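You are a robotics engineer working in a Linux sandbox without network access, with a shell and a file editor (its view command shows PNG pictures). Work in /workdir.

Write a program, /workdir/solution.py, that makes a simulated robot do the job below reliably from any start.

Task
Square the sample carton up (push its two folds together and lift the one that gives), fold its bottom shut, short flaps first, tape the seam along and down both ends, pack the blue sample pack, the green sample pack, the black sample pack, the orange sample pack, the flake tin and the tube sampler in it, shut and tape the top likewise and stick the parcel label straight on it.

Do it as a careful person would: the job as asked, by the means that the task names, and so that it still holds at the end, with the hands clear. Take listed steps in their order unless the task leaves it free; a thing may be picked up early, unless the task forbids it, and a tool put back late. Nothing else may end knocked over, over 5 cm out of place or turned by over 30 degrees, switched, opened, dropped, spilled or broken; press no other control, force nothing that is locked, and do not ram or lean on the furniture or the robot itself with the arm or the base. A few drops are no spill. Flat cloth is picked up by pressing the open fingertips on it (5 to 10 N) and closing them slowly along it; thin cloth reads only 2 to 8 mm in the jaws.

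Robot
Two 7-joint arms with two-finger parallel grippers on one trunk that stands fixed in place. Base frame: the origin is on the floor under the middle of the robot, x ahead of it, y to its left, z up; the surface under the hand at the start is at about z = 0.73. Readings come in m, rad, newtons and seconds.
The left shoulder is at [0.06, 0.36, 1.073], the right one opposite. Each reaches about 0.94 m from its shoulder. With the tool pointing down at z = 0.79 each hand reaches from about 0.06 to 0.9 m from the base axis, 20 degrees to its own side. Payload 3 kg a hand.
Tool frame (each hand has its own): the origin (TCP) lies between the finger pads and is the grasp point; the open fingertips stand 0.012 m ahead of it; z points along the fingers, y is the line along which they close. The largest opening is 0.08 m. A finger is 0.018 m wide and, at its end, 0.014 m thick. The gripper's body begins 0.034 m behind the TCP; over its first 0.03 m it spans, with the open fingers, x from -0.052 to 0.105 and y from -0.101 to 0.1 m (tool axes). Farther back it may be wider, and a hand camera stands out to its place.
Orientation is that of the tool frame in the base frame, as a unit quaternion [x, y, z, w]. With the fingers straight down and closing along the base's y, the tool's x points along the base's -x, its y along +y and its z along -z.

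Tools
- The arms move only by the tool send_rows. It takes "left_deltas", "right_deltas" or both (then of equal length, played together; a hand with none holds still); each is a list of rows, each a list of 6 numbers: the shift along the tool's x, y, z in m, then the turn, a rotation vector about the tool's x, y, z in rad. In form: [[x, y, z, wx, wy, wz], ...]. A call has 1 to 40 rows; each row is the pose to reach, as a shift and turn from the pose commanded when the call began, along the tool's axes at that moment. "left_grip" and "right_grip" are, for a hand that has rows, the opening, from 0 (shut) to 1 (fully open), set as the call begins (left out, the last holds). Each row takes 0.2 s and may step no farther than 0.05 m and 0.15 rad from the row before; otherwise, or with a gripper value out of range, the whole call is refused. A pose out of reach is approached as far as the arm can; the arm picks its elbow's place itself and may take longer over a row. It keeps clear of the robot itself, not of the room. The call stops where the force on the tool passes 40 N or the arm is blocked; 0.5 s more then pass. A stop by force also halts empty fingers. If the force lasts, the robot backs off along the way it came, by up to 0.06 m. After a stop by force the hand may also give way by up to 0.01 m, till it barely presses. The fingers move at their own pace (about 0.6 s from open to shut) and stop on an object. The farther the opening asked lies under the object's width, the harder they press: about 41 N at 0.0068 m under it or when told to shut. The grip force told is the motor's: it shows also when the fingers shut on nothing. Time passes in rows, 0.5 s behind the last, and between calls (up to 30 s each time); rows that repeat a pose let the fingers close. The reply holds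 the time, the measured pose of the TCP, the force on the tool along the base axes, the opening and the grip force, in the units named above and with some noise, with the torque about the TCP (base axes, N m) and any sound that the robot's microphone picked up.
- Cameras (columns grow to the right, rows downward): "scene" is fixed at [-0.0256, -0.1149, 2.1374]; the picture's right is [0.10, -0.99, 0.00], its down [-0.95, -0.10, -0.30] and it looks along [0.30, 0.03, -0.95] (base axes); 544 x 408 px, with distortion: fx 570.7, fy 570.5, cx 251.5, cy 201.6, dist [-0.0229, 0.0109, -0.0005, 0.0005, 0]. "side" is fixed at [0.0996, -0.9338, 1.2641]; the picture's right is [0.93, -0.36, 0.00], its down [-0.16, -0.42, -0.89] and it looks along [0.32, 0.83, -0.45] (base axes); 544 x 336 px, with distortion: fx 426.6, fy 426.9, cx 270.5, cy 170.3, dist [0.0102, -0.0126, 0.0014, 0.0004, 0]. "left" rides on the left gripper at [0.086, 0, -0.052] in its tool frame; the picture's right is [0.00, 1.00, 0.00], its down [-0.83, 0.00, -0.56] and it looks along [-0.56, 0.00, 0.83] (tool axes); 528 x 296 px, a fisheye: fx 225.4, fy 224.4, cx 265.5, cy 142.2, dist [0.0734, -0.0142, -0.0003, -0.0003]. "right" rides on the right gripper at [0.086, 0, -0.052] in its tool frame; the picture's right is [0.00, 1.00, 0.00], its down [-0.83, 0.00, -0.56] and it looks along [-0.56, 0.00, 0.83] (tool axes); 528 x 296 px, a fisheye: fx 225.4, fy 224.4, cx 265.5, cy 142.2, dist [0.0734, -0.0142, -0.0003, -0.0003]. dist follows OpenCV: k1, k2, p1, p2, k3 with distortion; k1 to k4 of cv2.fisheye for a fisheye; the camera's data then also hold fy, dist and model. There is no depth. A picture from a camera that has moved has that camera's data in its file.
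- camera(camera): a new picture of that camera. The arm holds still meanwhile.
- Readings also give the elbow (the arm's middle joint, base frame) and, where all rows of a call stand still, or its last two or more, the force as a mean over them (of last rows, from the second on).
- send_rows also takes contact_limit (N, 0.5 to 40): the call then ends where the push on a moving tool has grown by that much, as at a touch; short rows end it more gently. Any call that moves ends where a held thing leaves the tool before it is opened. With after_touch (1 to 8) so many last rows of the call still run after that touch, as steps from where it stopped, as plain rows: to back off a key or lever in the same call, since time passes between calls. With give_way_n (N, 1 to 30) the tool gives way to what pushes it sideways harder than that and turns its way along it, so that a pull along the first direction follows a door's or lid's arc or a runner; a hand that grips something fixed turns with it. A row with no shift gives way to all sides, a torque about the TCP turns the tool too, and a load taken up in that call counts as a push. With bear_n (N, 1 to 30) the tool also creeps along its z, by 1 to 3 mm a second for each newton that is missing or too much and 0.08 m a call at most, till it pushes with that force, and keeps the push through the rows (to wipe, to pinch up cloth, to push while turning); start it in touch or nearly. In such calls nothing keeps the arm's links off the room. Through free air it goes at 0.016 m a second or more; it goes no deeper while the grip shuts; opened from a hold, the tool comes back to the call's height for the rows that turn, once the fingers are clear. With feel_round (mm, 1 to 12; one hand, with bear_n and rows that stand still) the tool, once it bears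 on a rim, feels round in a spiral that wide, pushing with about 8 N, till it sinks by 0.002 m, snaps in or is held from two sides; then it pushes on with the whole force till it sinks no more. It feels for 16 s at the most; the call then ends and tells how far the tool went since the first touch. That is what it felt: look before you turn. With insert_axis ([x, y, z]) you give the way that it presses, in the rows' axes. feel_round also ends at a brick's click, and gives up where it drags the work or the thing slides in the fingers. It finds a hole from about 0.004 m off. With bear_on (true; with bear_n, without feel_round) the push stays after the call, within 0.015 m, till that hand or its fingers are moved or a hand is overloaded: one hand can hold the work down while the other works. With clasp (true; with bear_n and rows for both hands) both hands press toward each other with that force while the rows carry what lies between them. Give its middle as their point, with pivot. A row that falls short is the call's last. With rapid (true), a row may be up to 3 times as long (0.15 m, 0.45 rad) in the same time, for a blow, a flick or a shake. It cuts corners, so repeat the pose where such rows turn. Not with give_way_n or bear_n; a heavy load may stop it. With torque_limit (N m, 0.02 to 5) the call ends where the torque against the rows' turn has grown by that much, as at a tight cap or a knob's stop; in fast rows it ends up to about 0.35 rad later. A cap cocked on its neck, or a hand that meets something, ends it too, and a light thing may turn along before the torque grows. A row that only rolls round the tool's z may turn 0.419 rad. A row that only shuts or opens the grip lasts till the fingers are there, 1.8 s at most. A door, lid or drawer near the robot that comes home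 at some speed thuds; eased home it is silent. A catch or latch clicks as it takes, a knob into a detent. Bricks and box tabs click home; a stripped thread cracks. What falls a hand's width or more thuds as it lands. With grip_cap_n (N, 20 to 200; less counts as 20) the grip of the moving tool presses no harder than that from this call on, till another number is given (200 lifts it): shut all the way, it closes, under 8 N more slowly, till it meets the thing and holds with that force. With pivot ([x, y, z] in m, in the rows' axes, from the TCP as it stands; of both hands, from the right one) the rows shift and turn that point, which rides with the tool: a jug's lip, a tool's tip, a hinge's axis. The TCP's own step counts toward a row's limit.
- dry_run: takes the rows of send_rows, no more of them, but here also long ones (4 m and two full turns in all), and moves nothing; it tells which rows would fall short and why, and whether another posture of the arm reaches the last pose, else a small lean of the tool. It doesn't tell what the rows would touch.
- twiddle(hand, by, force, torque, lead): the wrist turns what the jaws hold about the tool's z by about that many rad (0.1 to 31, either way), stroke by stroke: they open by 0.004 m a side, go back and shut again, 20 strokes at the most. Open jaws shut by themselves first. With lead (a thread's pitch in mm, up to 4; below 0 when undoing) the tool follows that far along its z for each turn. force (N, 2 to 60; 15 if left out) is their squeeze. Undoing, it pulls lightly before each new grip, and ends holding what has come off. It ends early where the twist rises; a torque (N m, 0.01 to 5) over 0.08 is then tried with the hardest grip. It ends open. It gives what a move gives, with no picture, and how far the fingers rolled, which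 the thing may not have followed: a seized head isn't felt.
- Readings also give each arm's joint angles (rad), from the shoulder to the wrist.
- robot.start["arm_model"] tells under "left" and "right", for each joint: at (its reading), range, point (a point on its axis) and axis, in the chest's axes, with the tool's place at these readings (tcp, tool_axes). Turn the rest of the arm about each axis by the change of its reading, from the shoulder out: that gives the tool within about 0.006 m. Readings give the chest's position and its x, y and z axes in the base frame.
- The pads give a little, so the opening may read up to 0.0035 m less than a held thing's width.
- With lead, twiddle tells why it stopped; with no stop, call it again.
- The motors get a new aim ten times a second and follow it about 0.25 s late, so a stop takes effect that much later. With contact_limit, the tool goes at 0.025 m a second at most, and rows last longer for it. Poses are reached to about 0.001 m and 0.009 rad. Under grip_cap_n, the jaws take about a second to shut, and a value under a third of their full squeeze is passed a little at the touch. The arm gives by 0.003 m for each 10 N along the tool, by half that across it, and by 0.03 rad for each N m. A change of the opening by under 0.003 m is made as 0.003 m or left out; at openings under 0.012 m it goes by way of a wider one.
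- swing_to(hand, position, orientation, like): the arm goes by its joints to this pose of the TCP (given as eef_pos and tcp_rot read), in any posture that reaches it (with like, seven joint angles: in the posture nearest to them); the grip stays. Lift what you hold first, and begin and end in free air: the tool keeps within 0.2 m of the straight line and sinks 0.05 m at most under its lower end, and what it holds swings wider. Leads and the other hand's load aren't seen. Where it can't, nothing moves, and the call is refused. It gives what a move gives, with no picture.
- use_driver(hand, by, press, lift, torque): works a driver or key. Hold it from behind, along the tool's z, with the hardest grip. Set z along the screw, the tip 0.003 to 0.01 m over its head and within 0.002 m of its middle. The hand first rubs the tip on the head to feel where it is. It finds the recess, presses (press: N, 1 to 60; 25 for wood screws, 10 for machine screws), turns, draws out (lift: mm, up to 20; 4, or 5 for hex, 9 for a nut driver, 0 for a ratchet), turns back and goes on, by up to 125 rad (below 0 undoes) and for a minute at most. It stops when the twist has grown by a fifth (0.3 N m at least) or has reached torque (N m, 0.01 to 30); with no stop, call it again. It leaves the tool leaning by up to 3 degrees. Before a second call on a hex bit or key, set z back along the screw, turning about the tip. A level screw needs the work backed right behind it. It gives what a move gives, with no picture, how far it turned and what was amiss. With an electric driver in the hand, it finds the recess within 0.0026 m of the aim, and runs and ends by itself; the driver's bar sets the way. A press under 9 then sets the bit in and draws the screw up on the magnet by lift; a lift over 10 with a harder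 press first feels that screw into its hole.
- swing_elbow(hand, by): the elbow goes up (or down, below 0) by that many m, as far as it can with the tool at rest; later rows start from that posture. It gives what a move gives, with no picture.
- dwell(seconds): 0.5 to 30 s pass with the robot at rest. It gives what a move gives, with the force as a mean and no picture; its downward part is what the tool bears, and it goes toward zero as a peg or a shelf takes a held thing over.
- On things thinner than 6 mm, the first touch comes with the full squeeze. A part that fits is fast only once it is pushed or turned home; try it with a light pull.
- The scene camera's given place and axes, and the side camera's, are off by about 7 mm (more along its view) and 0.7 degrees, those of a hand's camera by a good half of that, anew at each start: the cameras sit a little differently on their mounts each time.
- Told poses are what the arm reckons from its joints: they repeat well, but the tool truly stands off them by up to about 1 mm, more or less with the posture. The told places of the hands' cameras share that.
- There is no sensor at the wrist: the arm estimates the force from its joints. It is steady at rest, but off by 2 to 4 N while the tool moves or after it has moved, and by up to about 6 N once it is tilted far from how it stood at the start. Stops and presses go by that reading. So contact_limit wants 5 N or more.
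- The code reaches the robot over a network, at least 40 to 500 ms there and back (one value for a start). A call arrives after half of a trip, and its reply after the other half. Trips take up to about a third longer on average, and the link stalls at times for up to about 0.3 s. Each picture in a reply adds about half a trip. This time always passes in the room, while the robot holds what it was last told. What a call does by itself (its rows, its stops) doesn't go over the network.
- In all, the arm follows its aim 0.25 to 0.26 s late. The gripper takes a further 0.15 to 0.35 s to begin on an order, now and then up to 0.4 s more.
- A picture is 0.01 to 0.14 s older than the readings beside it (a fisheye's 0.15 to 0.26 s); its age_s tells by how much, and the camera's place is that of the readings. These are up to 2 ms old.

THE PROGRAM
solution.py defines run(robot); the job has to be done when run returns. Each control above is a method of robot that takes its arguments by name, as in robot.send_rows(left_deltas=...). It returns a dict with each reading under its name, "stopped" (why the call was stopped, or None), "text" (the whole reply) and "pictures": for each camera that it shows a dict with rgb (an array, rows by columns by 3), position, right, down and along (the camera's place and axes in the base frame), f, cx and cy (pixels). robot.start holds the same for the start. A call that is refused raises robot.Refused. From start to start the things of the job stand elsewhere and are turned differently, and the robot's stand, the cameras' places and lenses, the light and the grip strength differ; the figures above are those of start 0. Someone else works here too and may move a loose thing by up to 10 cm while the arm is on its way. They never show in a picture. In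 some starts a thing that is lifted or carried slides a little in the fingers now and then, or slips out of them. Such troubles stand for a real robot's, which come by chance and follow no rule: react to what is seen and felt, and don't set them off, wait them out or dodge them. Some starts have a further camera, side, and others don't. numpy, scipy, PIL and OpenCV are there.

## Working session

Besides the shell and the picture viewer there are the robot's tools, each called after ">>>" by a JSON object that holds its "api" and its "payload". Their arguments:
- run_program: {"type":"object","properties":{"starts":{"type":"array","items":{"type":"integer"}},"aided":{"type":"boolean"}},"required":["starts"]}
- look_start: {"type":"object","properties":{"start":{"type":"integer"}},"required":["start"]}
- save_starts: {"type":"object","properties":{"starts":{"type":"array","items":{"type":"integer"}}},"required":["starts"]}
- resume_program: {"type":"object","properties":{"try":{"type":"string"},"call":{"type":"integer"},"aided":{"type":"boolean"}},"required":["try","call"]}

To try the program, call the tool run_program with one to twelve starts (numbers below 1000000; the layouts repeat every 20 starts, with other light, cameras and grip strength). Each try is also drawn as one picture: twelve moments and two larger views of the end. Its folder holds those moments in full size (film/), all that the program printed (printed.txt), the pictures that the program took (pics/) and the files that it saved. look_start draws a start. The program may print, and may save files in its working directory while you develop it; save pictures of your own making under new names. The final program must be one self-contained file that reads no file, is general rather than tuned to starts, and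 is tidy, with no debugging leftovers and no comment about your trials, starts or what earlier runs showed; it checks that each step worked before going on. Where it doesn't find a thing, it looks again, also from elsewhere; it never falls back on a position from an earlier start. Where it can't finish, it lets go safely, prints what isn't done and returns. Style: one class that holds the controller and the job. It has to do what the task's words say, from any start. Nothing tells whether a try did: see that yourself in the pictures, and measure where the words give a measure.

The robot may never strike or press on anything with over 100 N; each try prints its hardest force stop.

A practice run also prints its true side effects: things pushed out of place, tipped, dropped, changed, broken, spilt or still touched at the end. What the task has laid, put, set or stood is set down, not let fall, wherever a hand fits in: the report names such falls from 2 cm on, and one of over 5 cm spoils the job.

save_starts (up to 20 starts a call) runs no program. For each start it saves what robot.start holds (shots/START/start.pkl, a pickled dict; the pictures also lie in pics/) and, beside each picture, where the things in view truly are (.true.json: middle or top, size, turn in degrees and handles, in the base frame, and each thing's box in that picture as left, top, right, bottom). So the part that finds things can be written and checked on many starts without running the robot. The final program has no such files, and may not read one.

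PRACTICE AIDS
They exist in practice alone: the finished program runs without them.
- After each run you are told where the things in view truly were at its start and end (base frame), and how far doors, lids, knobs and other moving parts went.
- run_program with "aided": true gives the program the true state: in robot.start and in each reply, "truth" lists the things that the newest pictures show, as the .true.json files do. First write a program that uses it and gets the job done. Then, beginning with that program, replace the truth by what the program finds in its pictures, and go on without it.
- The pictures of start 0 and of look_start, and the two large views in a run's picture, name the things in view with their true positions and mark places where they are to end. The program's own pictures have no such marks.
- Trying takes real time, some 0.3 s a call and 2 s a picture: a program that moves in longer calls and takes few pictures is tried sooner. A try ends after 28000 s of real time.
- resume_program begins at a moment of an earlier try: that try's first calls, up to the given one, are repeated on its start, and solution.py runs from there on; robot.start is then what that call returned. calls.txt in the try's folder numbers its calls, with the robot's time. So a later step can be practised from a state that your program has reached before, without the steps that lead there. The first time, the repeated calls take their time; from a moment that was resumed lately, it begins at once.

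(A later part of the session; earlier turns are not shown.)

```bash
cd /workdir && cat src/p3_find.py src/p4_job.py
```

```text
    def seek(self, views, measure, shape, start, reach, turns, step=0.01):
        """Shift and turn shape(x, y, yaw, ...) to where a measure is highest within its outline and lowest without."""
        span = np.arange(-reach, reach + 1e-6, step)
        shifts = np.array([(x, y, 0) for x in span for y in span if np.hypot(x, y) <= reach + 1e-6])
        scores = np.zeros((len(turns), len(shifts)))
        for view, (row, turn) in product(views, enumerate(turns)):
            blocks = shape(*start[:2], start[2] + turn, *start[3:])
            owners, places, _, out = self.outline_points(view, blocks, None, 0.025)
            if len(owners):
                pixels = self.project(view, self.block_points(blocks, owners, places) + shifts[:, None])
                for gap in (-6, -2.5, 2.5, 6):
                    free = self.sample(view['free'], pixels + out * gap) * self.sample(view['free'], pixels - out * gap)
                    scores[row] -= np.sign(gap) * (free * self.sample(measure(view), pixels + out * gap)).mean(1)
        row, column = np.unravel_index(scores.argmax(), scores.shape)
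        return start + np.r_[shifts[column, :2], turns[row], np.zeros(len(start) - 3)]

    # ------------------------------------------------------------------ finding things

    def foreign(self, view):
        """1 on whatever has neither the table top's colour nor that of wood and card."""
        return 1 - np.maximum(self.hued(view, CARD_HUE, 0.13), self.hued(view, (0, 0), 0.07))

    def red(self, view):
        return np.clip((view['hue'][..., 0] - 0.45) / 0.3, 0, 1) * np.clip((view['hue'][..., 1] + 0.35) / 0.2, 0, 1)

    def white(self, view):
        return np.clip(view['light'] / 0.4, 0, 1.2) * self.hued(view, WHITE_HUE, 0.2)

    def goods_colour(self, view, hue):
        if hue is None:
            return np.clip(-(view['light'] + 0.35) / 0.4, 0, 1) * self.hued(view, WHITE_HUE, 0.17)
        if hue == WHITE_HUE:
            return self.white(view)
        size = np.linalg.norm(hue)
        along, aside = view['hue'] @ (vec(*hue) / size), view['hue'] @ (vec(-hue[1], hue[0]) / size)
        least = max(vec(*CARD_HUE) @ hue / size + 0.05, 0.1)
        return np.clip((along - least) / 0.15, 0, 1) * np.exp(-(aside / 0.2) ** 2 / 2)

    def picture(self, hand):
        return self.read_picture(hand, self.call('camera', camera=hand)['pictures'][hand])

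    def look(self, targets, azimuths, tilt, distance, holding=()):
        """Views of a target for each hand that has one, from the first side that is well within reach."""
        def build(*sides):
            return {hand: [viewpoint(targets[hand], side, tilt, distance)] for hand, side in zip(targets, sides)}

        self.approach(build(*self.choose(build, azimuths, alone=not holding)), 0.08, holding)
        return [self.picture(hand) for hand in targets]

    def find_flat_carton(self, views, around, reach):
        """Middle of the lower long wall and the turn toward the fold that gives, or None."""
        size = (LENGTH + WIDTH + CARD, WALL + 2 * FLAP)
        score, (x, y, yaw) = self.search(views, self.brown, TABLE + 0.008, size, around, reach, range(0, 180, 3), 0.005, 0.015)
        if score < 0.45:
            return None
        # The slit between the upper flaps lies nearer to the fold that stays.
        slits = np.array([[[vec(x, y, TABLE + 0.008) + spin(Z, yaw + turn) @ (along, across, 0)
                            for across in np.r_[-0.12:-0.06:0.005, 0.06:0.12:0.005]]
                           for along in np.arange(-0.05, -0.02, 0.001)] for turn in (0, 180)])
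        light = self.values_at(views, lambda view: view['light'], slits)[0].mean(2)
        yaw += 180 * (light.min(1) - np.median(light, 1)).argmin()
        return vec(*(vec(x, y, 0) - heading(yaw) * WIDTH / 2)[:2], wrap(yaw), 2)

    def refit(self, views, measure, shape, guess, spread, least, **options):
        """Fit a shape where it is expected and, if it is not there, wherever it may have been moved. None if nowhere."""
        values, share = self.fit(views, measure, shape, guess, spread, **options)
        if share < least + 0.15:
            moved = self.seek(views, measure, shape, guess, 0.13, range(-24, 25, 6))
            values, share = max((values, share), self.fit(views, measure, shape, moved, spread, **options), key=lambda f: f[1])
        self.note('refit', values, share)
        return values if share > least else None

    def find_board(self, views, around):
        def covered(view):
            return 1 - self.hued(view, (0, 0), 0.1)

        guess = self.search(views, covered, TABLE + BOARD[2], BOARD, around, 0.15, range(0, 180, 3), 0.005, 0.015)[1]
        return self.fit(views, covered, flat_blocks(TABLE, BOARD), guess, (0.005, 0.005, 3), (5, 3, 2))[0]

    def find_goods(self, views, item, around, reach, foot=TABLE + BOARD[2]):
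        """Place and turn of one of the goods, or None."""
        name, size, hue = item

        def colour(view):
            return self.goods_colour(view, hue) + self.red(view) * {'flake tin': -2, 'tube sampler': 2}.get(name, 0)

        score, guess = self.search(views, lambda view: (self.foreign(view) + colour(view)) / 2,
                                   foot + size[2], size, around, reach, range(0, 180, 5), rim=0.009)
        place, share = self.fit(views, self.foreign, flat_blocks(foot, size), guess, (0.005, 0.005, 4), (4, 3, 2), 0.005)
        self.note(name, place, score, share)
        return place if score > 0.3 and share > 0.4 else None

    def find_gun(self, views, around, reach):
        """Place of the red disc on the tape gun's roll and the gun's turn, or None."""
        score, guess = self.search(views, self.red, GUN_LEVEL + 0.023, (0.055, 0.055), around, reach, (0,), rim=0.02)
        guess = self.seek(views, self.red, gun_blocks, guess, 0.005, range(-180, 180, 6), 0.005)
        place, share = self.fit(views, self.red, gun_blocks, guess, (0.01, 0.01, 5), (6, 4, 3, 2), 0.006)
        self.note('gun', place, score, share)
        return place if score > 0.4 and share > 0.4 else None

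    def find_label(self, views, around, reach):
        """Place of the label's middle on its feeder and its turn, or None."""
        score, guess = self.search(views, self.white, TABLE + FEEDER, LABEL, around, reach, range(-45, 46, 3))
        place, share = self.fit(views, self.white, flat_blocks(TABLE + FEEDER, (*LABEL, 0.0004)), guess,
                                (0.005, 0.005, 4), (4, 3, 2), 0.005)
        self.note('label', place, score, share)
        return place if score > 0.4 and share > 0.4 else None

    def find_leaflet(self, views, around):
        guess = self.seek(views, self.white, leaflet_blocks, vec(*around[:2], 0), 0.15, range(-20, 21, 4), 0.0125)
        return self.fit(views, self.white, leaflet_blocks, guess, (0.02, 0.02, 5), (6, 4, 3), 0.015)[0]

    def note(self, *items):
        pass

    # ------------------------------------------------------------------ surveying

    def survey(self):
        """Find the flat carton, fit the hand cameras' seats on its outline, and find what stands around it."""
        for ahead in (0.47, 0.38, 0.58):
            self.approach({hand: [(vec(ahead, 0, 1.23) + OUTWARD[hand] * 0.22, grasp_axes(-X))] for hand in HANDS}, 0.08)
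            above = [self.picture(hand) for hand in HANDS]
            guess = self.find_flat_carton(above, vec(ahead + 0.08, -0.05), 0.3)
            if guess is not None:
                middle = vec(*guess[:2], TABLE) + heading(guess[2]) * WIDTH / 2
                views = self.look({hand: middle + OUTWARD[hand] * 0.27 for hand in HANDS}, [(180, 180), (150, 210)], 0, 0.3)
                views += self.look(dict.fromkeys(HANDS, middle), [(100, 265), (125, 235)], 0, 0.42)
                self.lying, share = self.fit(views, self.brown, lying_carton, guess, (0.02, 0.02, 5, 0.01),
                                             (9, 6, 4, 3, 2, 2), calibrate=True)
                self.note('flat', self.lying, share, self.mount)
                self.places = {'board': self.find_board(above[:1] + views[:1], middle + Y * 0.3),
                               'gun': self.find_gun(views[1::2], middle - Y * 0.25, 0.2),
                               'label': self.find_label(above[1:] + views[1:2], middle - Y * 0.42, 0.2)}
                if share > 0.6 and all(place is not None for place in self.places.values()):
                    self.places['leaflet'] = self.find_leaflet(above, vec(self.places['board'][0] + 0.225, middle[1] + 0.05))
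                    self.note(self.places)
                    return self.mark_things()
        raise RuntimeError('the things of the job were not all found')

    def mark_things(self):
        """Put blocks round the things that the arms have to keep clear of."""
        gun, label = self.places['gun'], self.places['label']
        self.things.update(
            board=flat_blocks(TABLE, (*BOARD[:2], 0.04))(*self.places['board']),
            gun=np.array([level_block(*gun[:2], gun[2] + turn, TABLE, (0.102, 0.06, 0.055)) for turn in (0, 60, 120)]
                         + [level_block(*(gun - spin(Z, gun[2]) @ (0.04, 0.026, 0))[:2], gun[2], TABLE, (0.3, 0.04, 0.045))]),
            feeder=flat_blocks(TABLE, (0.14, 0.12, FEEDER))(*(label + heading(label[2]) * 0.02)),
            leaflet=leaflet_blocks(*self.places['leaflet'], 0.15))

    def view_carton(self, shape, guess, spread, hands=HANDS):
        """Look at the carton from both sides, and from others if it is not made out. Gives the shape's values."""
        sides = [(120, 240), (90, 270), (150, 210), (60, 300)]
        for attempt in range(3):
            middle = shape(*guess)[:, 0].mean(0)
            views = self.look(dict.fromkeys(hands, middle), sides[attempt:], 0, 0.38 + 0.03 * attempt)
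            values = self.refit(views, self.brown, shape, guess, spread, 0.45, reaches=(10, 6, 4, 3, 2))
            if values is not None:
                return values
        raise RuntimeError('the carton was not found')

    # ------------------------------------------------------------------ setting the carton up

    def make_room(self):
        """Slide the flat carton, if need be, till the fingers fit in at both folds. Tells which hand pushes, and its tilt."""
        outline = [(ahead, aside, 0.02) for ahead, half in ((-0.137, 0.045), (0.298, 0.016), (0.262, 0.13), (-0.112, 0.13))
                   for aside in np.linspace(-half, half, 9)]
        for _ in range(3):
            root, axes = vec(*self.lying[:2], TABLE), spin(Z, self.lying[2])
            shifts = sorted(product(np.r_[-0.01:0.02:0.005, 0.02:0.09:0.02], np.arange(-4, 5) * 0.015, [0]), key=np.linalg.norm)
            gaps = self.clearance(root + (np.array(shifts)[:, None] + outline) @ axes.T).min(1)
            shifts = [axes @ shift for shift, gap in zip(shifts, gaps) if gap > 0.001 + 0.002 * any(np.round(shift, 4))]
            shift, *pushing = self.choose(
                lambda by, *rest: {hand: way[2::4] for hand, way in squaring_plan(self.lying + np.r_[by, 0], *rest).items()},
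                product(shifts, HANDS[::-1], (12, -12)), enough=0.25)
            if np.linalg.norm(shift) < 0.001:
                return pushing
            self.drag(root + axes @ (WIDTH / 2, 0, 0.008), shift)
            self.lying = self.view_carton(lying_carton, self.lying + np.r_[shift, 0], (0.01, 0.01, 4, 0.01))
        raise RuntimeError('there is no room at the folds')

    def drag(self, point, shift):
        def build(hand, turn):
            return {hand: pressing(point, heading(turn), 0, 1) + pressing(point + shift, heading(turn), 0, 1)[1:]}

        (hand, way), = build(*self.choose(build, product(HANDS, (180, 90, 270)))).items()
        self.approach({hand: way}, 0.08)
        self.move({hand: way[1:2]})
        self.bear(hand, 8)
        self.shift(hand, shift, step=0.008, bear_n=8)
        self.shift(hand, Z * 0.05)

    def square_up(self):
        """Push the folds together, lift the one that gives, and bend the creases on till the carton stays square."""
        pusher, tilt = self.make_room()
        root, along = vec(*self.lying[:2], TABLE), heading(self.lying[2])
        stop, plan = OTHER[pusher], squaring_plan(self.lying, pusher, tilt)
        self.approach(plan, {pusher: 0, stop: 0.064})
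        self.move(portion(plan, 1, 2), rest=1)
        if self.move(portion(plan, 2, 3), step=0.006, contact_limit=7):
            raise RuntimeError('something lies beside a fold')
        self.move(portion(plan, 3, 4), step=0.004, rest=1)
        self.move(portion(plan, 4), step=0.008)
        self.bear(pusher, 24)
        top = shifted((self.aim[pusher][0], frame(-Z, -along)), -along * 0.125)
        top[0][2] = TABLE + WIDTH + 2 * CARD + TIP
        self.move({stop: [shifted(self.aim[stop], -along * 0.015), shifted(top, Z * 0.03 - along * 0.19), shifted(top, Z * 0.03)]})
        self.move({stop: [shifted(top, Z * 0.003)]}, step=0.01)
        self.bear(stop, 22)
        self.move({pusher: [shifted(self.aim[pusher], Z * 0.01 + along * 0.01), shifted(self.aim[pusher], Z * 0.12 + along * 0.06)]})
        self.lying[:2] += along[:2] * ((top[0] - root) @ along + 0.014)
        self.overbend(stop, 99)

    def overbend(self, hand, corner):
        """With the fingertips on the upper wall, bend the carton on as far as it goes, and let it spring back."""
        def way(angles, lifts):
            return [shifted(start, (along * np.cos(angle) + Z * np.sin(angle) - slant) * WIDTH + Z * lift)
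                    for angle, lift in zip(np.radians(angles), lifts)]

        start, along = self.aim[hand], heading(self.lying[2])
        slant = along * np.cos(np.radians(corner)) + Z * np.sin(np.radians(corner))
        self.move({hand: way(np.linspace(corner, 135, 6), np.linspace(0, 0.001, 6))}, step=0.008)
        self.call('dwell', seconds=10)
        self.move({hand: way((128, 120, 110, 100, 100), (0.002, 0.004, 0.007, 0.01, 0.06))}, step=0.01)
        self.lying = self.view_carton(lying_carton, vec(*self.lying[:3], 90), (0.01, 0.01, 4, 8))

    def stand_up(self):
        """Stand the squared carton on its top flaps where every later step is within reach."""
        self.station = self.choose_station(self.lying)
        foot, along = vec(*self.station[:2], TABLE), heading(self.station[2])
        (hand, way), = stand_up_plan(self.lying, foot, along, *self.choose(
            lambda *pinch: stand_up_plan(self.lying, foot, along, *pinch), PINCHES)).items()
        self.approach({hand: way}, 0.032)
        self.move({hand: way[1:2]})
        self.move({hand: way[2:3]}, step=0.015, rest=1)
        if self.squeeze(hand, 0) < 0.001:
            raise RuntimeError('the flap was not caught')
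        self.move({hand: way[3:-1]}, step=0.025, turn=0.1)
        self.move({hand: way[-1:]}, step=0.008, rest=1)
        self.squeeze(hand, 0.032)
        self.shift(hand, -self.aim[hand][1][:, 2] * 0.05)
        self.rim_height, self.standing = HIGH_RIM, vec(*foot[:2], bearing(along), 90, 0, 0, 0, 0)
        self.see_carton()

    # ------------------------------------------------------------------ folding

    def carton_shape(self, *values):
        return standing_carton(self.rim_height, *values)

    def carton_axes(self):
        """The middle of the standing carton's rim, and the directions along and across its seam."""
        along = heading(self.standing[2])
        return vec(*self.standing[:2], TABLE + self.rim_height), along, np.cross(Z, along)

    def see_carton(self, flaps=None, hands=HANDS):
        guess = self.standing if flaps is None else np.r_[self.standing[:4], flaps]
        self.standing = self.view_carton(self.carton_shape, guess, (0.01, 0.01, 4, 3, 10, 10, 10, 10), hands)
        return self.carton_axes()

    def work_astride(self, turn, points, seconds, leave, apart=0, goal=None):
        """Both hands go through the points at two facing sides of the carton, stay so long and leave by other points.

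        With a goal, they slide the carton there before they leave.
        """
        def build(side, *stages):
            plans = [astride(vec(*place[:2], TABLE + self.rim_height), heading(place[2] + side), points, apart) for place, points in stages]
            return {hand: [pose for plan in plans for pose in plan[hand]] for hand in HANDS}

        start = self.standing[:3].copy()
        goal = start if goal is None else vec(*goal[:2], start[2] + wrap(goal[2] - start[2], 180))
        slide = [(place, points[-1:]) for place in np.linspace(start, goal, 6)[1:] if (goal != start).any()]
        side, = self.choose(lambda side: build(side, (start, points), *slide), zip((turn, turn + 180)))
        plan = build(side, (start, points))
        self.approach(build(side, (start, points), *slide), 0 if apart else 0.048)
        self.move(portion(plan, 1, 2), step=0.02)
        self.move(portion(plan, 2), step=0.008)
        self.call('dwell', seconds=seconds)
        if slide:
            self.move(build(side, *slide), step=0.008, turn=0.05, rest=1)
            self.standing[:3] = goal
        self.move(build(side, (goal, leave)), step=0.025)

    def spread_long_flaps(self):
        """Bend the long flaps outward, so that they stay out of the way, and bring the carton to its station by them."""
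        self.work_astride(90, spreading(WIDTH / 2, 7), 1, [(0.13, 0.13, 20)], goal=self.station)
        self.see_carton([-52, self.standing[5], -52, self.standing[7]])

    def fold_bottom(self):
        """Bend the short flaps in so far that they stay down, and fold the long ones over them."""
        self.work_astride(0, closing(LENGTH / 2, 0.028, 15) + [(0.074, -0.034, 15)], 10, [(0.08, 0.02, 15), (0.15, 0.13, 10)])
        points = closing(WIDTH / 2, 0.088, 30)
        # Where the long flaps meet the edges of the short ones, these slip down only if they are given time.
        points[5:8] = *np.linspace(points[5], points[6], 45), *np.linspace(points[6], points[7], 30)
        self.work_astride(90, points, 10, [(0.05, 0.05, 30), (0.1, 0.14, 30)], 10)
        self.see_carton([45, 80, 45, 80])

    def fold_top(self):
        """Fold the short flaps in, and hold them down on the goods while the long ones go over them."""
        rim, along, across = self.carton_axes()
        end, side, holder = self.choose(lambda end, side, holder: folding_plan(rim, along * end, across * side, holder), FOLDS)
        along, across = along * end, across * side
        plan = astride(rim, along * OUTWARD[holder][1], closing(LENGTH / 2, 0.058, 15) + [(0.074, -0.004, 15)])
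        self.approach(plan, 0.048)
        self.move(portion(plan, 1, 2), step=0.02)
        self.move(portion(plan, 2), step=0.008)
        self.call('dwell', seconds=8)
        for hand, way, grip, step, force in long_flap_stages(rim, along, across, holder):
            self.move({hand: way}, grip, step)
            if force:
                self.bear(hand, force)
        self.call('dwell', seconds=10)
        self.move(astride(rim, across * OUTWARD[holder][1], [(0.05, 0.05, 30), (0.1, 0.14, 30)]), step=0.02)
        self.see_carton([45, 80, 45, 80])
```

```bash
cd /workdir && cat src/p4b_tape.py src/p5_station.py dev/harness.py dev/build.py dev/lg.sh
```

```text
    # ------------------------------------------------------------------ taping

    def take_gun(self):
        """Look at the tape gun from over its handle, take it and lift it."""
        for _ in range(4):
            grip = gun_grip(self.places['gun'])
            self.approach({'right': [shifted(grip, Z * 0.13), shifted(grip, Z * 0.05)]}, 0.048)
            place = self.find_gun([self.picture('right')], self.places['gun'], 0.13)
            if place is None:
                place = self.find_gun(self.look({'right': grip[0]}, zip((180, 150, 210)), 0, 0.42), self.places['gun'], 0.25)
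            if place is None:
                continue
            self.places['gun'] = place
            if np.linalg.norm(gun_grip(place)[0] - grip[0]) > 0.015:
                continue
            grip = gun_grip(place)
            self.move({'right': [shifted(grip, Z * 0.04), grip]}, step=0.015, rest=2)
            if abs(self.squeeze('right', 0) - 0.022) < 0.004:
                self.picture('right')
                self.things.pop('gun', None)
                self.radii['right'], self.seat = LADEN, SEAT
                self.shift('right', Z * 0.05, step=0.01)
                self.shift('right', Z * 0.3, step=0.03)
                return
            self.squeeze('right', 0.048)
            self.shift('right', Z * 0.1)
        raise RuntimeError('the tape gun could not be taken')

    def put_gun_back(self):
        grip = gun_grip(self.places['gun'], self.seat)
        self.approach({'right': [shifted(grip, Z * 0.35), shifted(grip, Z * 0.1)]})
        self.move({'right': [shifted(grip, Z * 0.025)]}, step=0.03, rest=2)
        self.move({'right': [shifted(grip, -Z * 0.002)]}, step=0.004, contact_limit=6)
        self.squeeze('right', 0.048)
        self.shift('right', Z * 0.13)
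        self.radii['right'] = BARE
        self.mark_things()

    def lean_on(self, pose, opening):
        self.approach({'left': [shifted(pose, Z * 0.1), pose]}, opening, ('right',))
        self.move({'left': [pose]}, step=0.012)
        self.bear('left', 22)

    def stand_back(self, across):
        self.move({'left': [shifted(self.aim['left'], Z * 0.03), shifted(self.aim['left'], Z * 0.08 + across * 0.08)]})
        self.park('left')

    def roll(self, points, step=0.006):
        rim, along, _ = self.carton_axes()
        self.move({'right': stroke(rim, along, points, self.seat)}, step=step, turn=0.04)
        return self.reading['text']

    def feel_roller(self):
        """Touch a flap beside the seam with the roller, to learn how far it stands out of the hand."""
        rim, along, across = self.carton_axes()
        high, low = stroke(rim - across * 0.045, along, [(0.095, 0.028, 80), (0.095, 0, 80)], self.seat)
        self.move({'right': [shifted(high, Z * 0.03), high]}, step=0.02, rest=3)
        free = self.force('right')[2]
        if not self.move({'right': [low]}, step=0.002, contact_limit=6):
            raise RuntimeError('the roller did not meet the carton')
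        height = self.pose('right')[0][2] - low[0][2] + (self.force('right')[2] - free) * 0.00005
        self.note('roller', height - CARD - 0.0125)
        self.seat = shifted(self.seat, X * (CARD + 0.0125 - height))
        self.roll([(0.12, 0.04, 85), (0.15, 0.03, 88)], 0.02)

    def tape_seam(self):
        """Run the tape up the far end, along the seam and down the near end while the left hand steadies the carton."""
        self.park('left')
        self.take_gun()
        self.picture('right')
        rim, along, across = self.see_carton(hands=('left',))
        self.park('left')
        self.approach({'right': stroke(rim, along, FAR_END[:2] + SEAM + NEAR_END[-1:])})
        hold = self.choose(lambda *hold: far_end_plan(rim, along, *hold), FAR_END_HOLDS)
        self.lean_on(far_end_plan(rim, along, *hold)['left'][0], 0.054)
        self.standing[4:] = 90
        self.note(self.fit([self.picture('left')], self.brown, self.carton_shape, self.standing, (0.004, 0.004, 2) + (0.1,) * 5))
        self.picture('right')
        self.feel_roller()
        self.roll(FAR_END[1:2], 0.025)
        self.roll(FAR_END[2:3], 0.004)
        self.roll(FAR_END[3:4])
        self.roll(FAR_END[4:7], 0.003)
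        self.roll(FAR_END[7:])
        self.stand_back(across)
        self.roll(SEAM)
        hold = self.choose(lambda *hold: near_end_plan(rim, along, *hold), NEAR_END_HOLDS)
        self.lean_on(near_end_plan(rim, along, *hold)['left'][0], 0.048)
        self.roll(NEAR_END[:4], 0.003)
        self.roll(NEAR_END[4:])
        for point in CUT:
            if 'snap' in self.roll([point]):
                break
        self.roll([(-0.16, -0.05, 48)], 0.01)
        self.roll([(-0.16, 0.1, 55)], 0.025)
        self.picture('right')
        self.stand_back(across)
        self.put_gun_back()

    # ------------------------------------------------------------------ turning over

    def turn_over(self):
        """Slide the carton round till two walls face the hands, clasp it between them and roll it over."""
        def build(foot, azimuth, quarter):
            return turn_over_plan(foot, heading(azimuth), *(vec(LENGTH, WIDTH) / 2 + CARD)[::-1 if quarter else 1])

        feet = sorted(self.free_feet(), key=lambda foot: np.linalg.norm(foot[:2] - self.standing[:2]))
        foot, azimuth, quarter = self.choose(lambda *clasp: {hand: way[::3] for hand, way in build(*clasp).items()},
                                             product(feet, (90, 80, 100), (0, 90)), enough=0.45)
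        self.work_astride(0, [(0.085, height, 15) for height in (0.1, 0.015, CARD - 0.003)], 0.5, [(0.1, 0.1, 15)],
                          goal=vec(*foot[:2], azimuth - quarter))
        self.see_carton([90] * 4)
        azimuth += wrap(self.standing[2] - azimuth, 90)
        plan = build(vec(*self.standing[:2], TABLE), azimuth, quarter)
        self.approach({hand: [shifted(way[0], Z * 0.15), *way] for hand, way in plan.items()}, 0.056)
        self.move(portion(plan, 0, 2), step=0.02)
        self.move(portion(plan, 2, 3), step=0.004, rest=10, bear_n=10, clasp=True)
        self.move(portion(plan, 3, 4), step=0.006, bear_n=10, clasp=True)
        self.move(portion(plan, 4, 10), step=0.015, turn=0.08, bear_n=10, clasp=True)
        self.move(portion(plan, 10, -2), step=0.015, turn=0.08, bear_n=10, clasp=True)
        self.move(portion(plan, -2, -1), step=0.005, rest=1, bear_n=10, clasp=True)
        self.move(portion(plan, -1), step=0.01)
        self.move({hand: [shifted(way[-1], Z * 0.2)] for hand, way in plan.items()})
        self.rim_height = LOW_RIM
        self.see_carton([0] * 4)

    def free_feet(self):
        """Places between the board and the gun where the carton can stand and turn."""
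        board, gun = self.places['board'], self.places['gun']
        feet = [vec(x, y, TABLE) for x in board[0] + np.arange(-0.075, 0.07, 0.025)
                for y in np.arange(board[1] - 0.25, gun[1] + 0.2, -0.025)]
        ring = np.array([heading(angle) * 0.147 + Z * 0.035 for angle in range(0, 360, 10)])
        return [foot for foot in feet if self.clearance(foot + ring).min() > 0.005]

    def choose_station(self, lying):
        """Where the carton is to stand and how it is turned, so that every later step is within reach."""
        def stages(foot, along):
            across, rims = np.cross(Z, along), (foot + Z * LOW_RIM, foot + Z * HIGH_RIM)
            yield [{'right': stroke(rims[0], along, [FAR_END[1], FAR_END[-1], NEAR_END[-1], CUT[1]])}]
            for rim in rims:
                yield [far_end_plan(rim, along, *hold) for hold in FAR_END_HOLDS]
                yield [near_end_plan(rim, along, *hold) for hold in NEAR_END_HOLDS]
            yield [folding_plan(rims[0], along * end, across * side, holder) for end, side, holder in FOLDS]
            yield [astride(rims[1], across * side, closing(WIDTH / 2, 0.088, 30)[1::3], 10) for side in (1, -1)]
            for rim in rims:
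                yield [astride(rim, across * side, spreading(WIDTH / 2, 7)[1::5]) for side in (1, -1)]
                yield [astride(rim, along * side, closing(LENGTH / 2, 0.058, 15)[1::3]) for side in (1, -1)]
            for side in (1, -1):
                yield [{'left': packing_way(foot + Z * 2 * CARD, along * side, across * other, PACK, 0)} for other in (1, -1)]
            yield [stand_up_plan(lying, foot, along, *pinch) for pinch in PINCHES if pinch[0] == 'right']

        stations = list(product(self.free_feet(), range(15, 70, 5)))
        plans, room, log = [stages(foot, heading(yaw)) for foot, yaw in stations], np.ones(len(stations)), []
        kept = np.arange(len(stations))
        while (options := [next(plans[index], None) for index in kept])[0]:
            rooms = self.rate_plans(sum(options, []), alone=True)[0].reshape(len(kept), -1).max(1)
            room[kept] = np.minimum(room[kept], rooms) + 0.02 * rooms
            log.append(dict(zip(kept, rooms)))
            kept = kept[np.argsort(-room[kept])][:max(8, int(min(len(kept) * 0.6, (room[kept] > 0.1).sum())))]
        self.note('stations', len(stations), stations[kept[0]], np.array([l[kept[0]] for l in log]).round(1))
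        foot, yaw = stations[kept[0]]
        return vec(*foot[:2], yaw)


import base64, os, sys, pickle, time, traceback
np.set_printoptions(precision=4, suppress=True, linewidth=220)


class Dev(Packer):
    count = 0

    def note(self, *items):
        with open('log.txt', 'a') as f:
            print(*[round(float(i), 3) if isinstance(i, (float, np.floating)) else i for i in items], file=f)

    def call(self, control, **a):
        try:
            reply = Packer.call(self, control, **a)
        except self.robot.Refused as e:
            self.note('   REFUSED', control, e)
            raise
        self.count += 1
        f, names = sys._getframe(1), []
        while f and f.f_code.co_name not in ('run', 'attempt') and len(names) < 3:
            if f.f_code.co_name not in ('move', 'shift', '<listcomp>'): names.append(f.f_code.co_name)
            f = f.f_back
        odd = [l for l in reply.get('text', '').split('\n') if l and not l.startswith(('t:', 'left_', 'right_', 'chest', 'taken', 'right joints', 'left joints', 'truth', 'stops so far'))]
        hands = [h for h in HANDS if h + '_deltas' in a or a.get('hand') == h]
        self.note('#%d %.0fs %s %s' % (self.count, self.reading['t'], '<'.join(names), a.get('camera', '')),
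                  *['%s p%s F%s o%.4f' % (h[0], self.pose(h)[0].round(4), self.force(h).round(1), self.opening(h)) for h in hands], ' / '.join(odd)[:170])
        if control == 'camera':
            self.shots = getattr(self, 'shots', []) + [dict(n=self.count, name=a['camera'], pic=reply['pictures'][a['camera']], opening={h: self.opening(h) for h in HANDS},
                                                            truth=reply.get('truth'), mount=dict(self.mount), hue=dict(self.table_hue))]
            pickle.dump(self.shots[-1], open('shot%03d.pkl' % self.count, 'wb')); self.shots = []
        T = {t['name']: t for t in reply.get('truth') or []}
        old = getattr(self, 'ang', None); old = old if isinstance(old, dict) else {}
        ang = {''.join(w[0].upper() if w in ('bottom', 'top') else w[0] for w in n.split()[2:4]): round(t['now']) for n, t in sorted(T.items()) if 'now' in t and 'carton' in n}
        if 'sample carton' in T: ang['c'] = '%s,%s,%s' % (T['sample carton']['centre'], T['sample carton']['yaw'], T['sample carton']['tilt'])
        if 'sample carton inside' in T: ang['in'] = T['sample carton inside']['top']
        for n, t in T.items():
            if 'gun' in n and self.radii['right'] is LADEN and control == 'camera': ang['gun'] = '%s,%s,%s,inhand%s' % (t['centre'], t['yaw'], t['tilt'], ((vec(*t['handles'][0]) - self.pose('right')[0]) @ self.pose('right')[1]).round(4))
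        new = {k: v for k, v in ang.items() if old.get(k) != v and k != 'bw'}
        if new: self.note('      T', *['%s=%s' % (k, str(v).replace(' ', '')) for k, v in new.items()])
        self.ang = {**old, **ang}
        return reply


def run(robot):
    job = Dev(robot) if STATE is None else Dev.__new__(Dev)
    if STATE is not None:
        job.__dict__.update(pickle.loads(base64.b64decode(STATE)))
        job.robot = robot
        job.__dict__.setdefault('radii', dict.fromkeys(HANDS, BARE))
    for name in STEPS:
        t0 = time.process_time()
        job.note('==== ' + name)
        try:
            exec(name if name.startswith('job') else 'job.' + name, dict(globals(), job=job))
        except Exception:
            e = sys.exc_info(); print('FAILED in', name, repr(e[1]), [(f.name, f.lineno) for f in traceback.extract_tb(e[2])][2:]); job.note('FAILED', repr(e[1]))
            break
        state = {k: v for k, v in job.__dict__.items() if k != 'robot'}
        state['reading'] = {k: v for k, v in job.reading.items() if k not in ('pictures', 'truth')}
        pickle.dump(state, open('state%03d.pkl' % job.count, 'wb'))
        print(name[:40], 'done: call', job.count, 't=%.0f' % job.reading['t'], 'cpu %.1f' % (time.process_time() - t0))
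#!/usr/bin/env python3
# build.py [-r TRY CALL] step step ...   (no steps: final program)
import sys,os,base64,py_compile
a=sys.argv[1:]; state=None
if a and a[0]=='-r':
    state=base64.b64encode(open('/workdir/runs/%s/state%03d.pkl'%(a[1],int(a[2])),'rb').read()).decode(); a=a[3:]
src=''.join(open('/workdir/src/'+f).read() for f in sorted(os.listdir('/workdir/src')) if f.endswith('.py'))
src+=open('/workdir/dev/harness.py').read()+'\n\nSTEPS = %r\nSTATE = %r\n'%([s if '(' in s or s.startswith('job') else s+'()' for s in a],state)
open('/workdir/solution.py','w').write(src); py_compile.compile('/workdir/solution.py',doraise=True)
#!/bin/bash
d=$(ls -d /workdir/runs/* | tail -${1:-1} | head -1); echo $d; grep -v "picture<" $d/log.txt | sed -e "s/ o0\.0[0-9]*//g" -e 's/<<module>//' -e 's/  */ /g' | cut -c1-${2:-190}
```

```bash
cd /workdir && python3 dev/build.py -r 048_start6 24 stand_up spread_long_flaps fold_bottom tape_seam turn_over && ls runs | tail -3
```

```text
053_start6
054_start6
055_start6
```

>>> {"api": "resume_program", "payload": {"try": "048_start6", "call": 24, "aided": true}}

```text
start 6: the program ran to its end; ended at 208 s after 50 calls; force stops 0; side effects: wj gun is still touched; picture: runs/056_start6/film.png
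truly, at the start (base frame, m): sample carton middle [0.462, -0.043, 0.732], turned -86.0 degrees; sample pack middle [0.351, 0.16, 0.752], turned 0.0 degrees; sample carton inside top [0.417, -0.046, 0.813], turned -86.0 degrees; sample pack middle [0.439, 0.16, 0.752], turned 0.0 degrees; sample pack middle [0.527, 0.16, 0.752], turned 0.0 degrees; sample pack middle [0.615, 0.16, 0.752], turned 0.0 degrees; flake tin middle [0.402, 0.282, 0.753], turned -90.0 degrees; tube sampler middle [0.552, 0.282, 0.757], turned -90.0 degrees; parcel label middle [0.527, -0.57, 0.805], turned -89.0 degrees; sample board middle [0.482, 0.212, 0.735], turned -90.0 degrees; sample carton back top flap middle [0.564, -0.196, 0.741], turned to 0.1 degrees (shut 90.0, open 0.0); sample carton back wall middle [0.473, -0.202, 0.741], turned to 178.0 degrees (shut 90.0, open 0.0); red tape gun middle [0.509, -0.404, 0.759], turned -8.0 degrees; sample carton right wall middle [0.475, -0.237, 0.735], turned to 2.0 degrees (shut 90.0, open 0.0); muslin middle [0.663, 0.44, 0.752], its own corners [[0.67, 0.476, 0.731], [0.763, 0.472, 0.75], [0.599, 0.44, 0.772], [0.529, 0.456, 0.735]], 20% lying open; sample carton back bottom flap middle [0.382, -0.209, 0.741], turned to 0.1 degrees (shut 90.0, open 0.0)
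truly, at the end (base frame, m): sample carton middle [0.432, 0.007, 0.861], turned -141.0 degrees; sample pack middle [0.349, 0.167, 0.752], turned 0.0 degrees; sample carton inside top [0.483, -0.057, 0.906], turned -141.0 degrees; sample pack middle [0.437, 0.167, 0.752], turned 0.0 degrees; sample pack middle [0.525, 0.167, 0.752], turned 0.0 degrees; sample pack middle [0.613, 0.166, 0.752], turned 0.0 degrees; flake tin middle [0.402, 0.288, 0.753], turned -90.0 degrees; tube sampler middle [0.552, 0.287, 0.757], turned -90.0 degrees; parcel label middle [0.527, -0.57, 0.805], turned -89.0 degrees; red tape gun middle [0.625, 0.064, 1.155], turned 76.0 degrees; sample carton left bottom flap middle [0.542, -0.01, 0.91], turned to 86.9 degrees (shut 90.0, open 0.0); sample carton front bottom flap middle [0.45, -0.015, 0.941], turned to 44.1 degrees (shut 90.0, open 0.0); sample carton back bottom flap middle [0.517, -0.1, 0.942], turned to 42.4 degrees (shut 90.0, open 0.0); sample carton left wall middle [0.574, 0.016, 0.861], turned to 89.7 degrees (shut 90.0, open 0.0); sample carton right bottom flap middle [0.423, -0.105, 0.911], turned to 86.7 degrees (shut 90.0, open 0.0); sample carton back wall middle [0.534, -0.121, 0.861], turned to 90.3 degrees (shut 90.0, open 0.0)
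truly, parts that move: sample carton back top flap turns from 90 (shut) to 0 (open) degrees: 0.1 at the start, 0.1 to 1.8 on the way, 1.8 at the end; sample carton back wall turns from 90 (shut) to 0 (open) degrees: 178 at the start, 45 to 178 on the way, 90.3 at the end; sample carton right wall turns from 90 (shut) to 0 (open) degrees: 2 at the start, 2 to 135 on the way, 89.7 at the end; sample carton back bottom flap turns from 90 (shut) to 0 (open) degrees: 0.1 at the start, -103.5 to 85.2 on the way, 42.4 at the end; sample carton left wall turns from 90 (shut) to 0 (open) degrees: 2 at the start, 2 to 135 on the way, 89.7 at the end; sample carton left bottom flap turns from 90 (shut) to 0 (open) degrees: 0.1 at the start, 0.1 to 134.4 on the way, 86.9 at the end; sample carton right bottom flap turns from 90 (shut) to 0 (open) degrees: -0.1 at the start, -0.1 to 132.9 on the way, 86.7 at the end; sample carton left top flap turns from 90 (shut) to 0 (open) degrees: 0.1 at the start, 0.1 to 0.1 on the way, 0.1 at the end
stand_up() done: call 36 t=92 cpu 17.8
spread_long_flaps() done: call 45 t=111 cpu 0.8
fold_bottom() done: call 60 t=180 cpu 3.7
FAILED in tape_seam() Refused('it found no way there; nothing moved') [('tape_seam', 1154), ('lean_on', 1119), ('approach', 587), ('swing', 546), ('call', 1257), ('call', 416), ('call', 67), ('_answer', 53)]
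```

```bash
cd /workdir && dev/lg.sh 1 230 | tail -60
```

```text
==== spread_long_flaps()
choose (90,) 1.0 1.0
#37 96s glide<approach<work_astride l p[ 0.448 -0.0144 1.0332] F[ 0.4 -3. -0.2] r p[ 0.5234 -0.1049 1.034 ] F[-0.9 -1.2 2.5] 
#38 98s work_astride<spread_long_flaps l p[ 0.4464 -0.0159 0.9842] F[ 1.6 -1. 0.2] r p[ 0.5244 -0.1063 0.9845] F[-0.4 -2.1 0.8] 
#39 102s work_astride<spread_long_flaps l p[0.3972 0.0424 0.9132] F[-2.4 1.8 4.5] r p[ 0.5745 -0.1653 0.9151] F[ 2.4 -1.8 6.2] 
 T bB=-102 bT=1 fB=-104 c=[0.442,0.008,0.861],-140.0,90 in=[0.494,-0.055,0.906]
#40 103s work_astride<spread_long_flaps 
 T bB=-103
#41 105s work_astride<spread_long_flaps l p[0.3946 0.0413 0.9141] F[-0.6 3.1 3. ] r p[ 0.5689 -0.1671 0.9141] F[ 2.1 -4.4 5.3] 
 T bB=-104 bT=0 rw=83 c=[0.439,0.007,0.861],-140.0,90 in=[0.492,-0.055,0.906]
#42 108s work_astride<spread_long_flaps l p[0.3941 0.0396 1.053 ] F[-0.4 0.4 -0.7] r p[ 0.5687 -0.1661 1.0516] F[-0.7 -1.3 0.3] 
 T bB=-58 fB=-59 lw=83 c=[0.439,0.008,0.861],-139.0,90 in=[0.492,-0.054,0.906]
choose (120, 240) 1.0 1.0
#43 111s glide<approach<look l p[0.4172 0.0468 1.1213] F[-0.9 0.1 -1. ] r p[ 0.4189 -0.1732 1.1205] F[-0.2 -1.5 1. ] 
refit [ 0.4812 -0.0599 40.3714 82.0094 -56.0239 0.4109 -60.6253 -0.9394] 0.77
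==== fold_bottom()
choose (0,) 0.696 0.696
#46 116s glide<approach<work_astride l p[0.5906 0.0331 1.0437] F[ 0.2 0.7 -0.2] r p[ 0.3715 -0.1528 1.0437] F[ 1.3 -2. 2.4] 
#47 117s work_astride<fold_bottom l p[0.5912 0.0333 0.9531] F[-2.2 0.2 0.3] r p[ 0.3714 -0.1526 0.9538] F[ 0. -0.3 2.7] 
#48 123s work_astride<fold_bottom l p[ 0.5393 -0.0112 0.8902] F[-1.9 -2.9 3.5] r p[ 0.4247 -0.1097 0.8908] F[ 1.9 -0.7 4.7] 
 T lB=134 lw=89 rB=133 rw=89 c=[0.43,0.0,0.861],-139.0,90 in=[0.484,-0.061,0.906]
#49 134s work_astride<fold_bottom 
#50 136s work_astride<fold_bottom l p[0.5975 0.0389 1.0528] F[ 0.1 1.4 -0.4] r p[ 0.3651 -0.1586 1.0539] F[-1.1 -1.8 1.7] 
 T fB=-58 lB=81 rB=80 c=[0.431,0.001,0.861],-139.0,90 in=[0.485,-0.061,0.906]
choose (90,) 1.0 1.0
#51 142s glide<approach<work_astride l p[0.3733 0.0701 1.0424] F[ 1.2 -0.2 1. ] r p[ 0.5899 -0.1906 1.043 ] F[-0.1 -0.9 2.3] 
#52 144s work_astride<fold_bottom l p[0.3726 0.0699 0.9536] F[-0.7 0.3 0. ] r p[ 0.589 -0.1886 0.9549] F[-0.9 -2.2 3.6] 
 T bT=1
#53 152s work_astride<fold_bottom l p[ 0.4328 -0.0031 0.9843] F[-5.4 6.2 1.5] r p[ 0.5294 -0.1182 0.9862] F[ 4. -6.6 3.9] 
 T bB=18 fB=18 lw=90 rB=81 rw=90 c=[0.433,0.005,0.861],-141.0,90 in=[0.484,-0.058,0.906]
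#54 161s work_astride<fold_bottom l p[ 0.4426 -0.0141 0.9732] F[0.4 0.3 2.6] r p[ 0.5194 -0.1059 0.9739] F[ 0. -1.9 4.1] 
 T bB=34 fB=34 lB=86 rB=86 c=[0.432,0.006,0.861],-141.0,90
#55 164s work_astride<fold_bottom l p[ 0.4545 -0.0286 0.9313] F[-2.2 2.9 6.5] r p[ 0.5079 -0.0915 0.933 ] F[ 1.5 -4.6 9.6] 
 T bB=84 fB=86 lB=90 rB=90 in=[0.483,-0.058,0.906]
#56 175s work_astride<fold_bottom 
 T bB=85 fB=87
#57 177s work_astride<fold_bottom l p[0.4129 0.0215 1.0616] F[ 0.5 -1.6 -1.3] r p[ 0.5492 -0.1412 1.063 ] F[-0.2 -1.1 0.8] 
 T bB=42 fB=44 lB=87 rB=87 c=[0.432,0.007,0.861],-141.0,90 in=[0.483,-0.057,0.906]
choose (120, 240) 1.0 1.0
#58 180s glide<approach<look l p[0.4171 0.0496 1.1174] F[-0.3 -0.4 -0.2] r p[ 0.4177 -0.1689 1.1177] F[ 0.4 -0.5 0.6] 
refit [ 0.4799 -0.0582 39.0266 88.4592 43.8196 74.7801 45.316 88.6284] 0.766
==== tape_seam()
#61 184s glide<park<tape_seam l p[0.4191 0.4993 1.0983] F[-0.4 -0.6 0. ] 
#62 186s glide<approach<take_gun r p[ 0.4529 -0.4158 0.8858] F[-0.4 -0.1 1.4] 
gun [ 0.5458 -0.3993 -7.8153] 0.712 0.957
#64 189s take_gun<tape_seam r p[ 0.4569 -0.4137 0.7572] F[-1.4 -2. 1.4] 
 T bT=2
#65 192s squeeze<take_gun<tape_seam r p[ 0.4569 -0.4137 0.7572] F[-1.2 -2.3 1.5] 
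#67 194s take_gun<tape_seam r p[ 0.4565 -0.4133 0.8073] F[ 0.4 -1.9 -4.9] 
#68 196s take_gun<tape_seam r p[ 0.4543 -0.4128 1.1074] F[-0.1 -1.7 -2.4] 
 T gun=[0.506,-0.403,1.109],-8.0,0,inhand[0.0437-0.0001-0.0028]
choose (120, 240) 1.0 1.0
#70 200s glide<approach<look l p[0.4171 0.0521 1.1159] F[ 0.2 -0.7 -0.8] 
 T gun=[0.507,-0.402,1.109],-8.0,0,inhand[0.0436-0.0004-0.0031]
refit [ 0.4838 -0.0562 38.5691 91.2835 44.5387 74.8122 47.9791 88.6284] 0.864
#72 203s glide<park<tape_seam l p[0.4189 0.5002 1.0984] F[-0.4 -0.2 -0.5] 
#73 208s glide<approach<tape_seam r p[0.609 0.0504 1.2029] F[-1.9 -2.4 -5.1] 
choose (180, 12, 1) 1.0 1.0
 REFUSED swing_to it found no way there; nothing moved
FAILED Refused('it found no way there; nothing moved')
```

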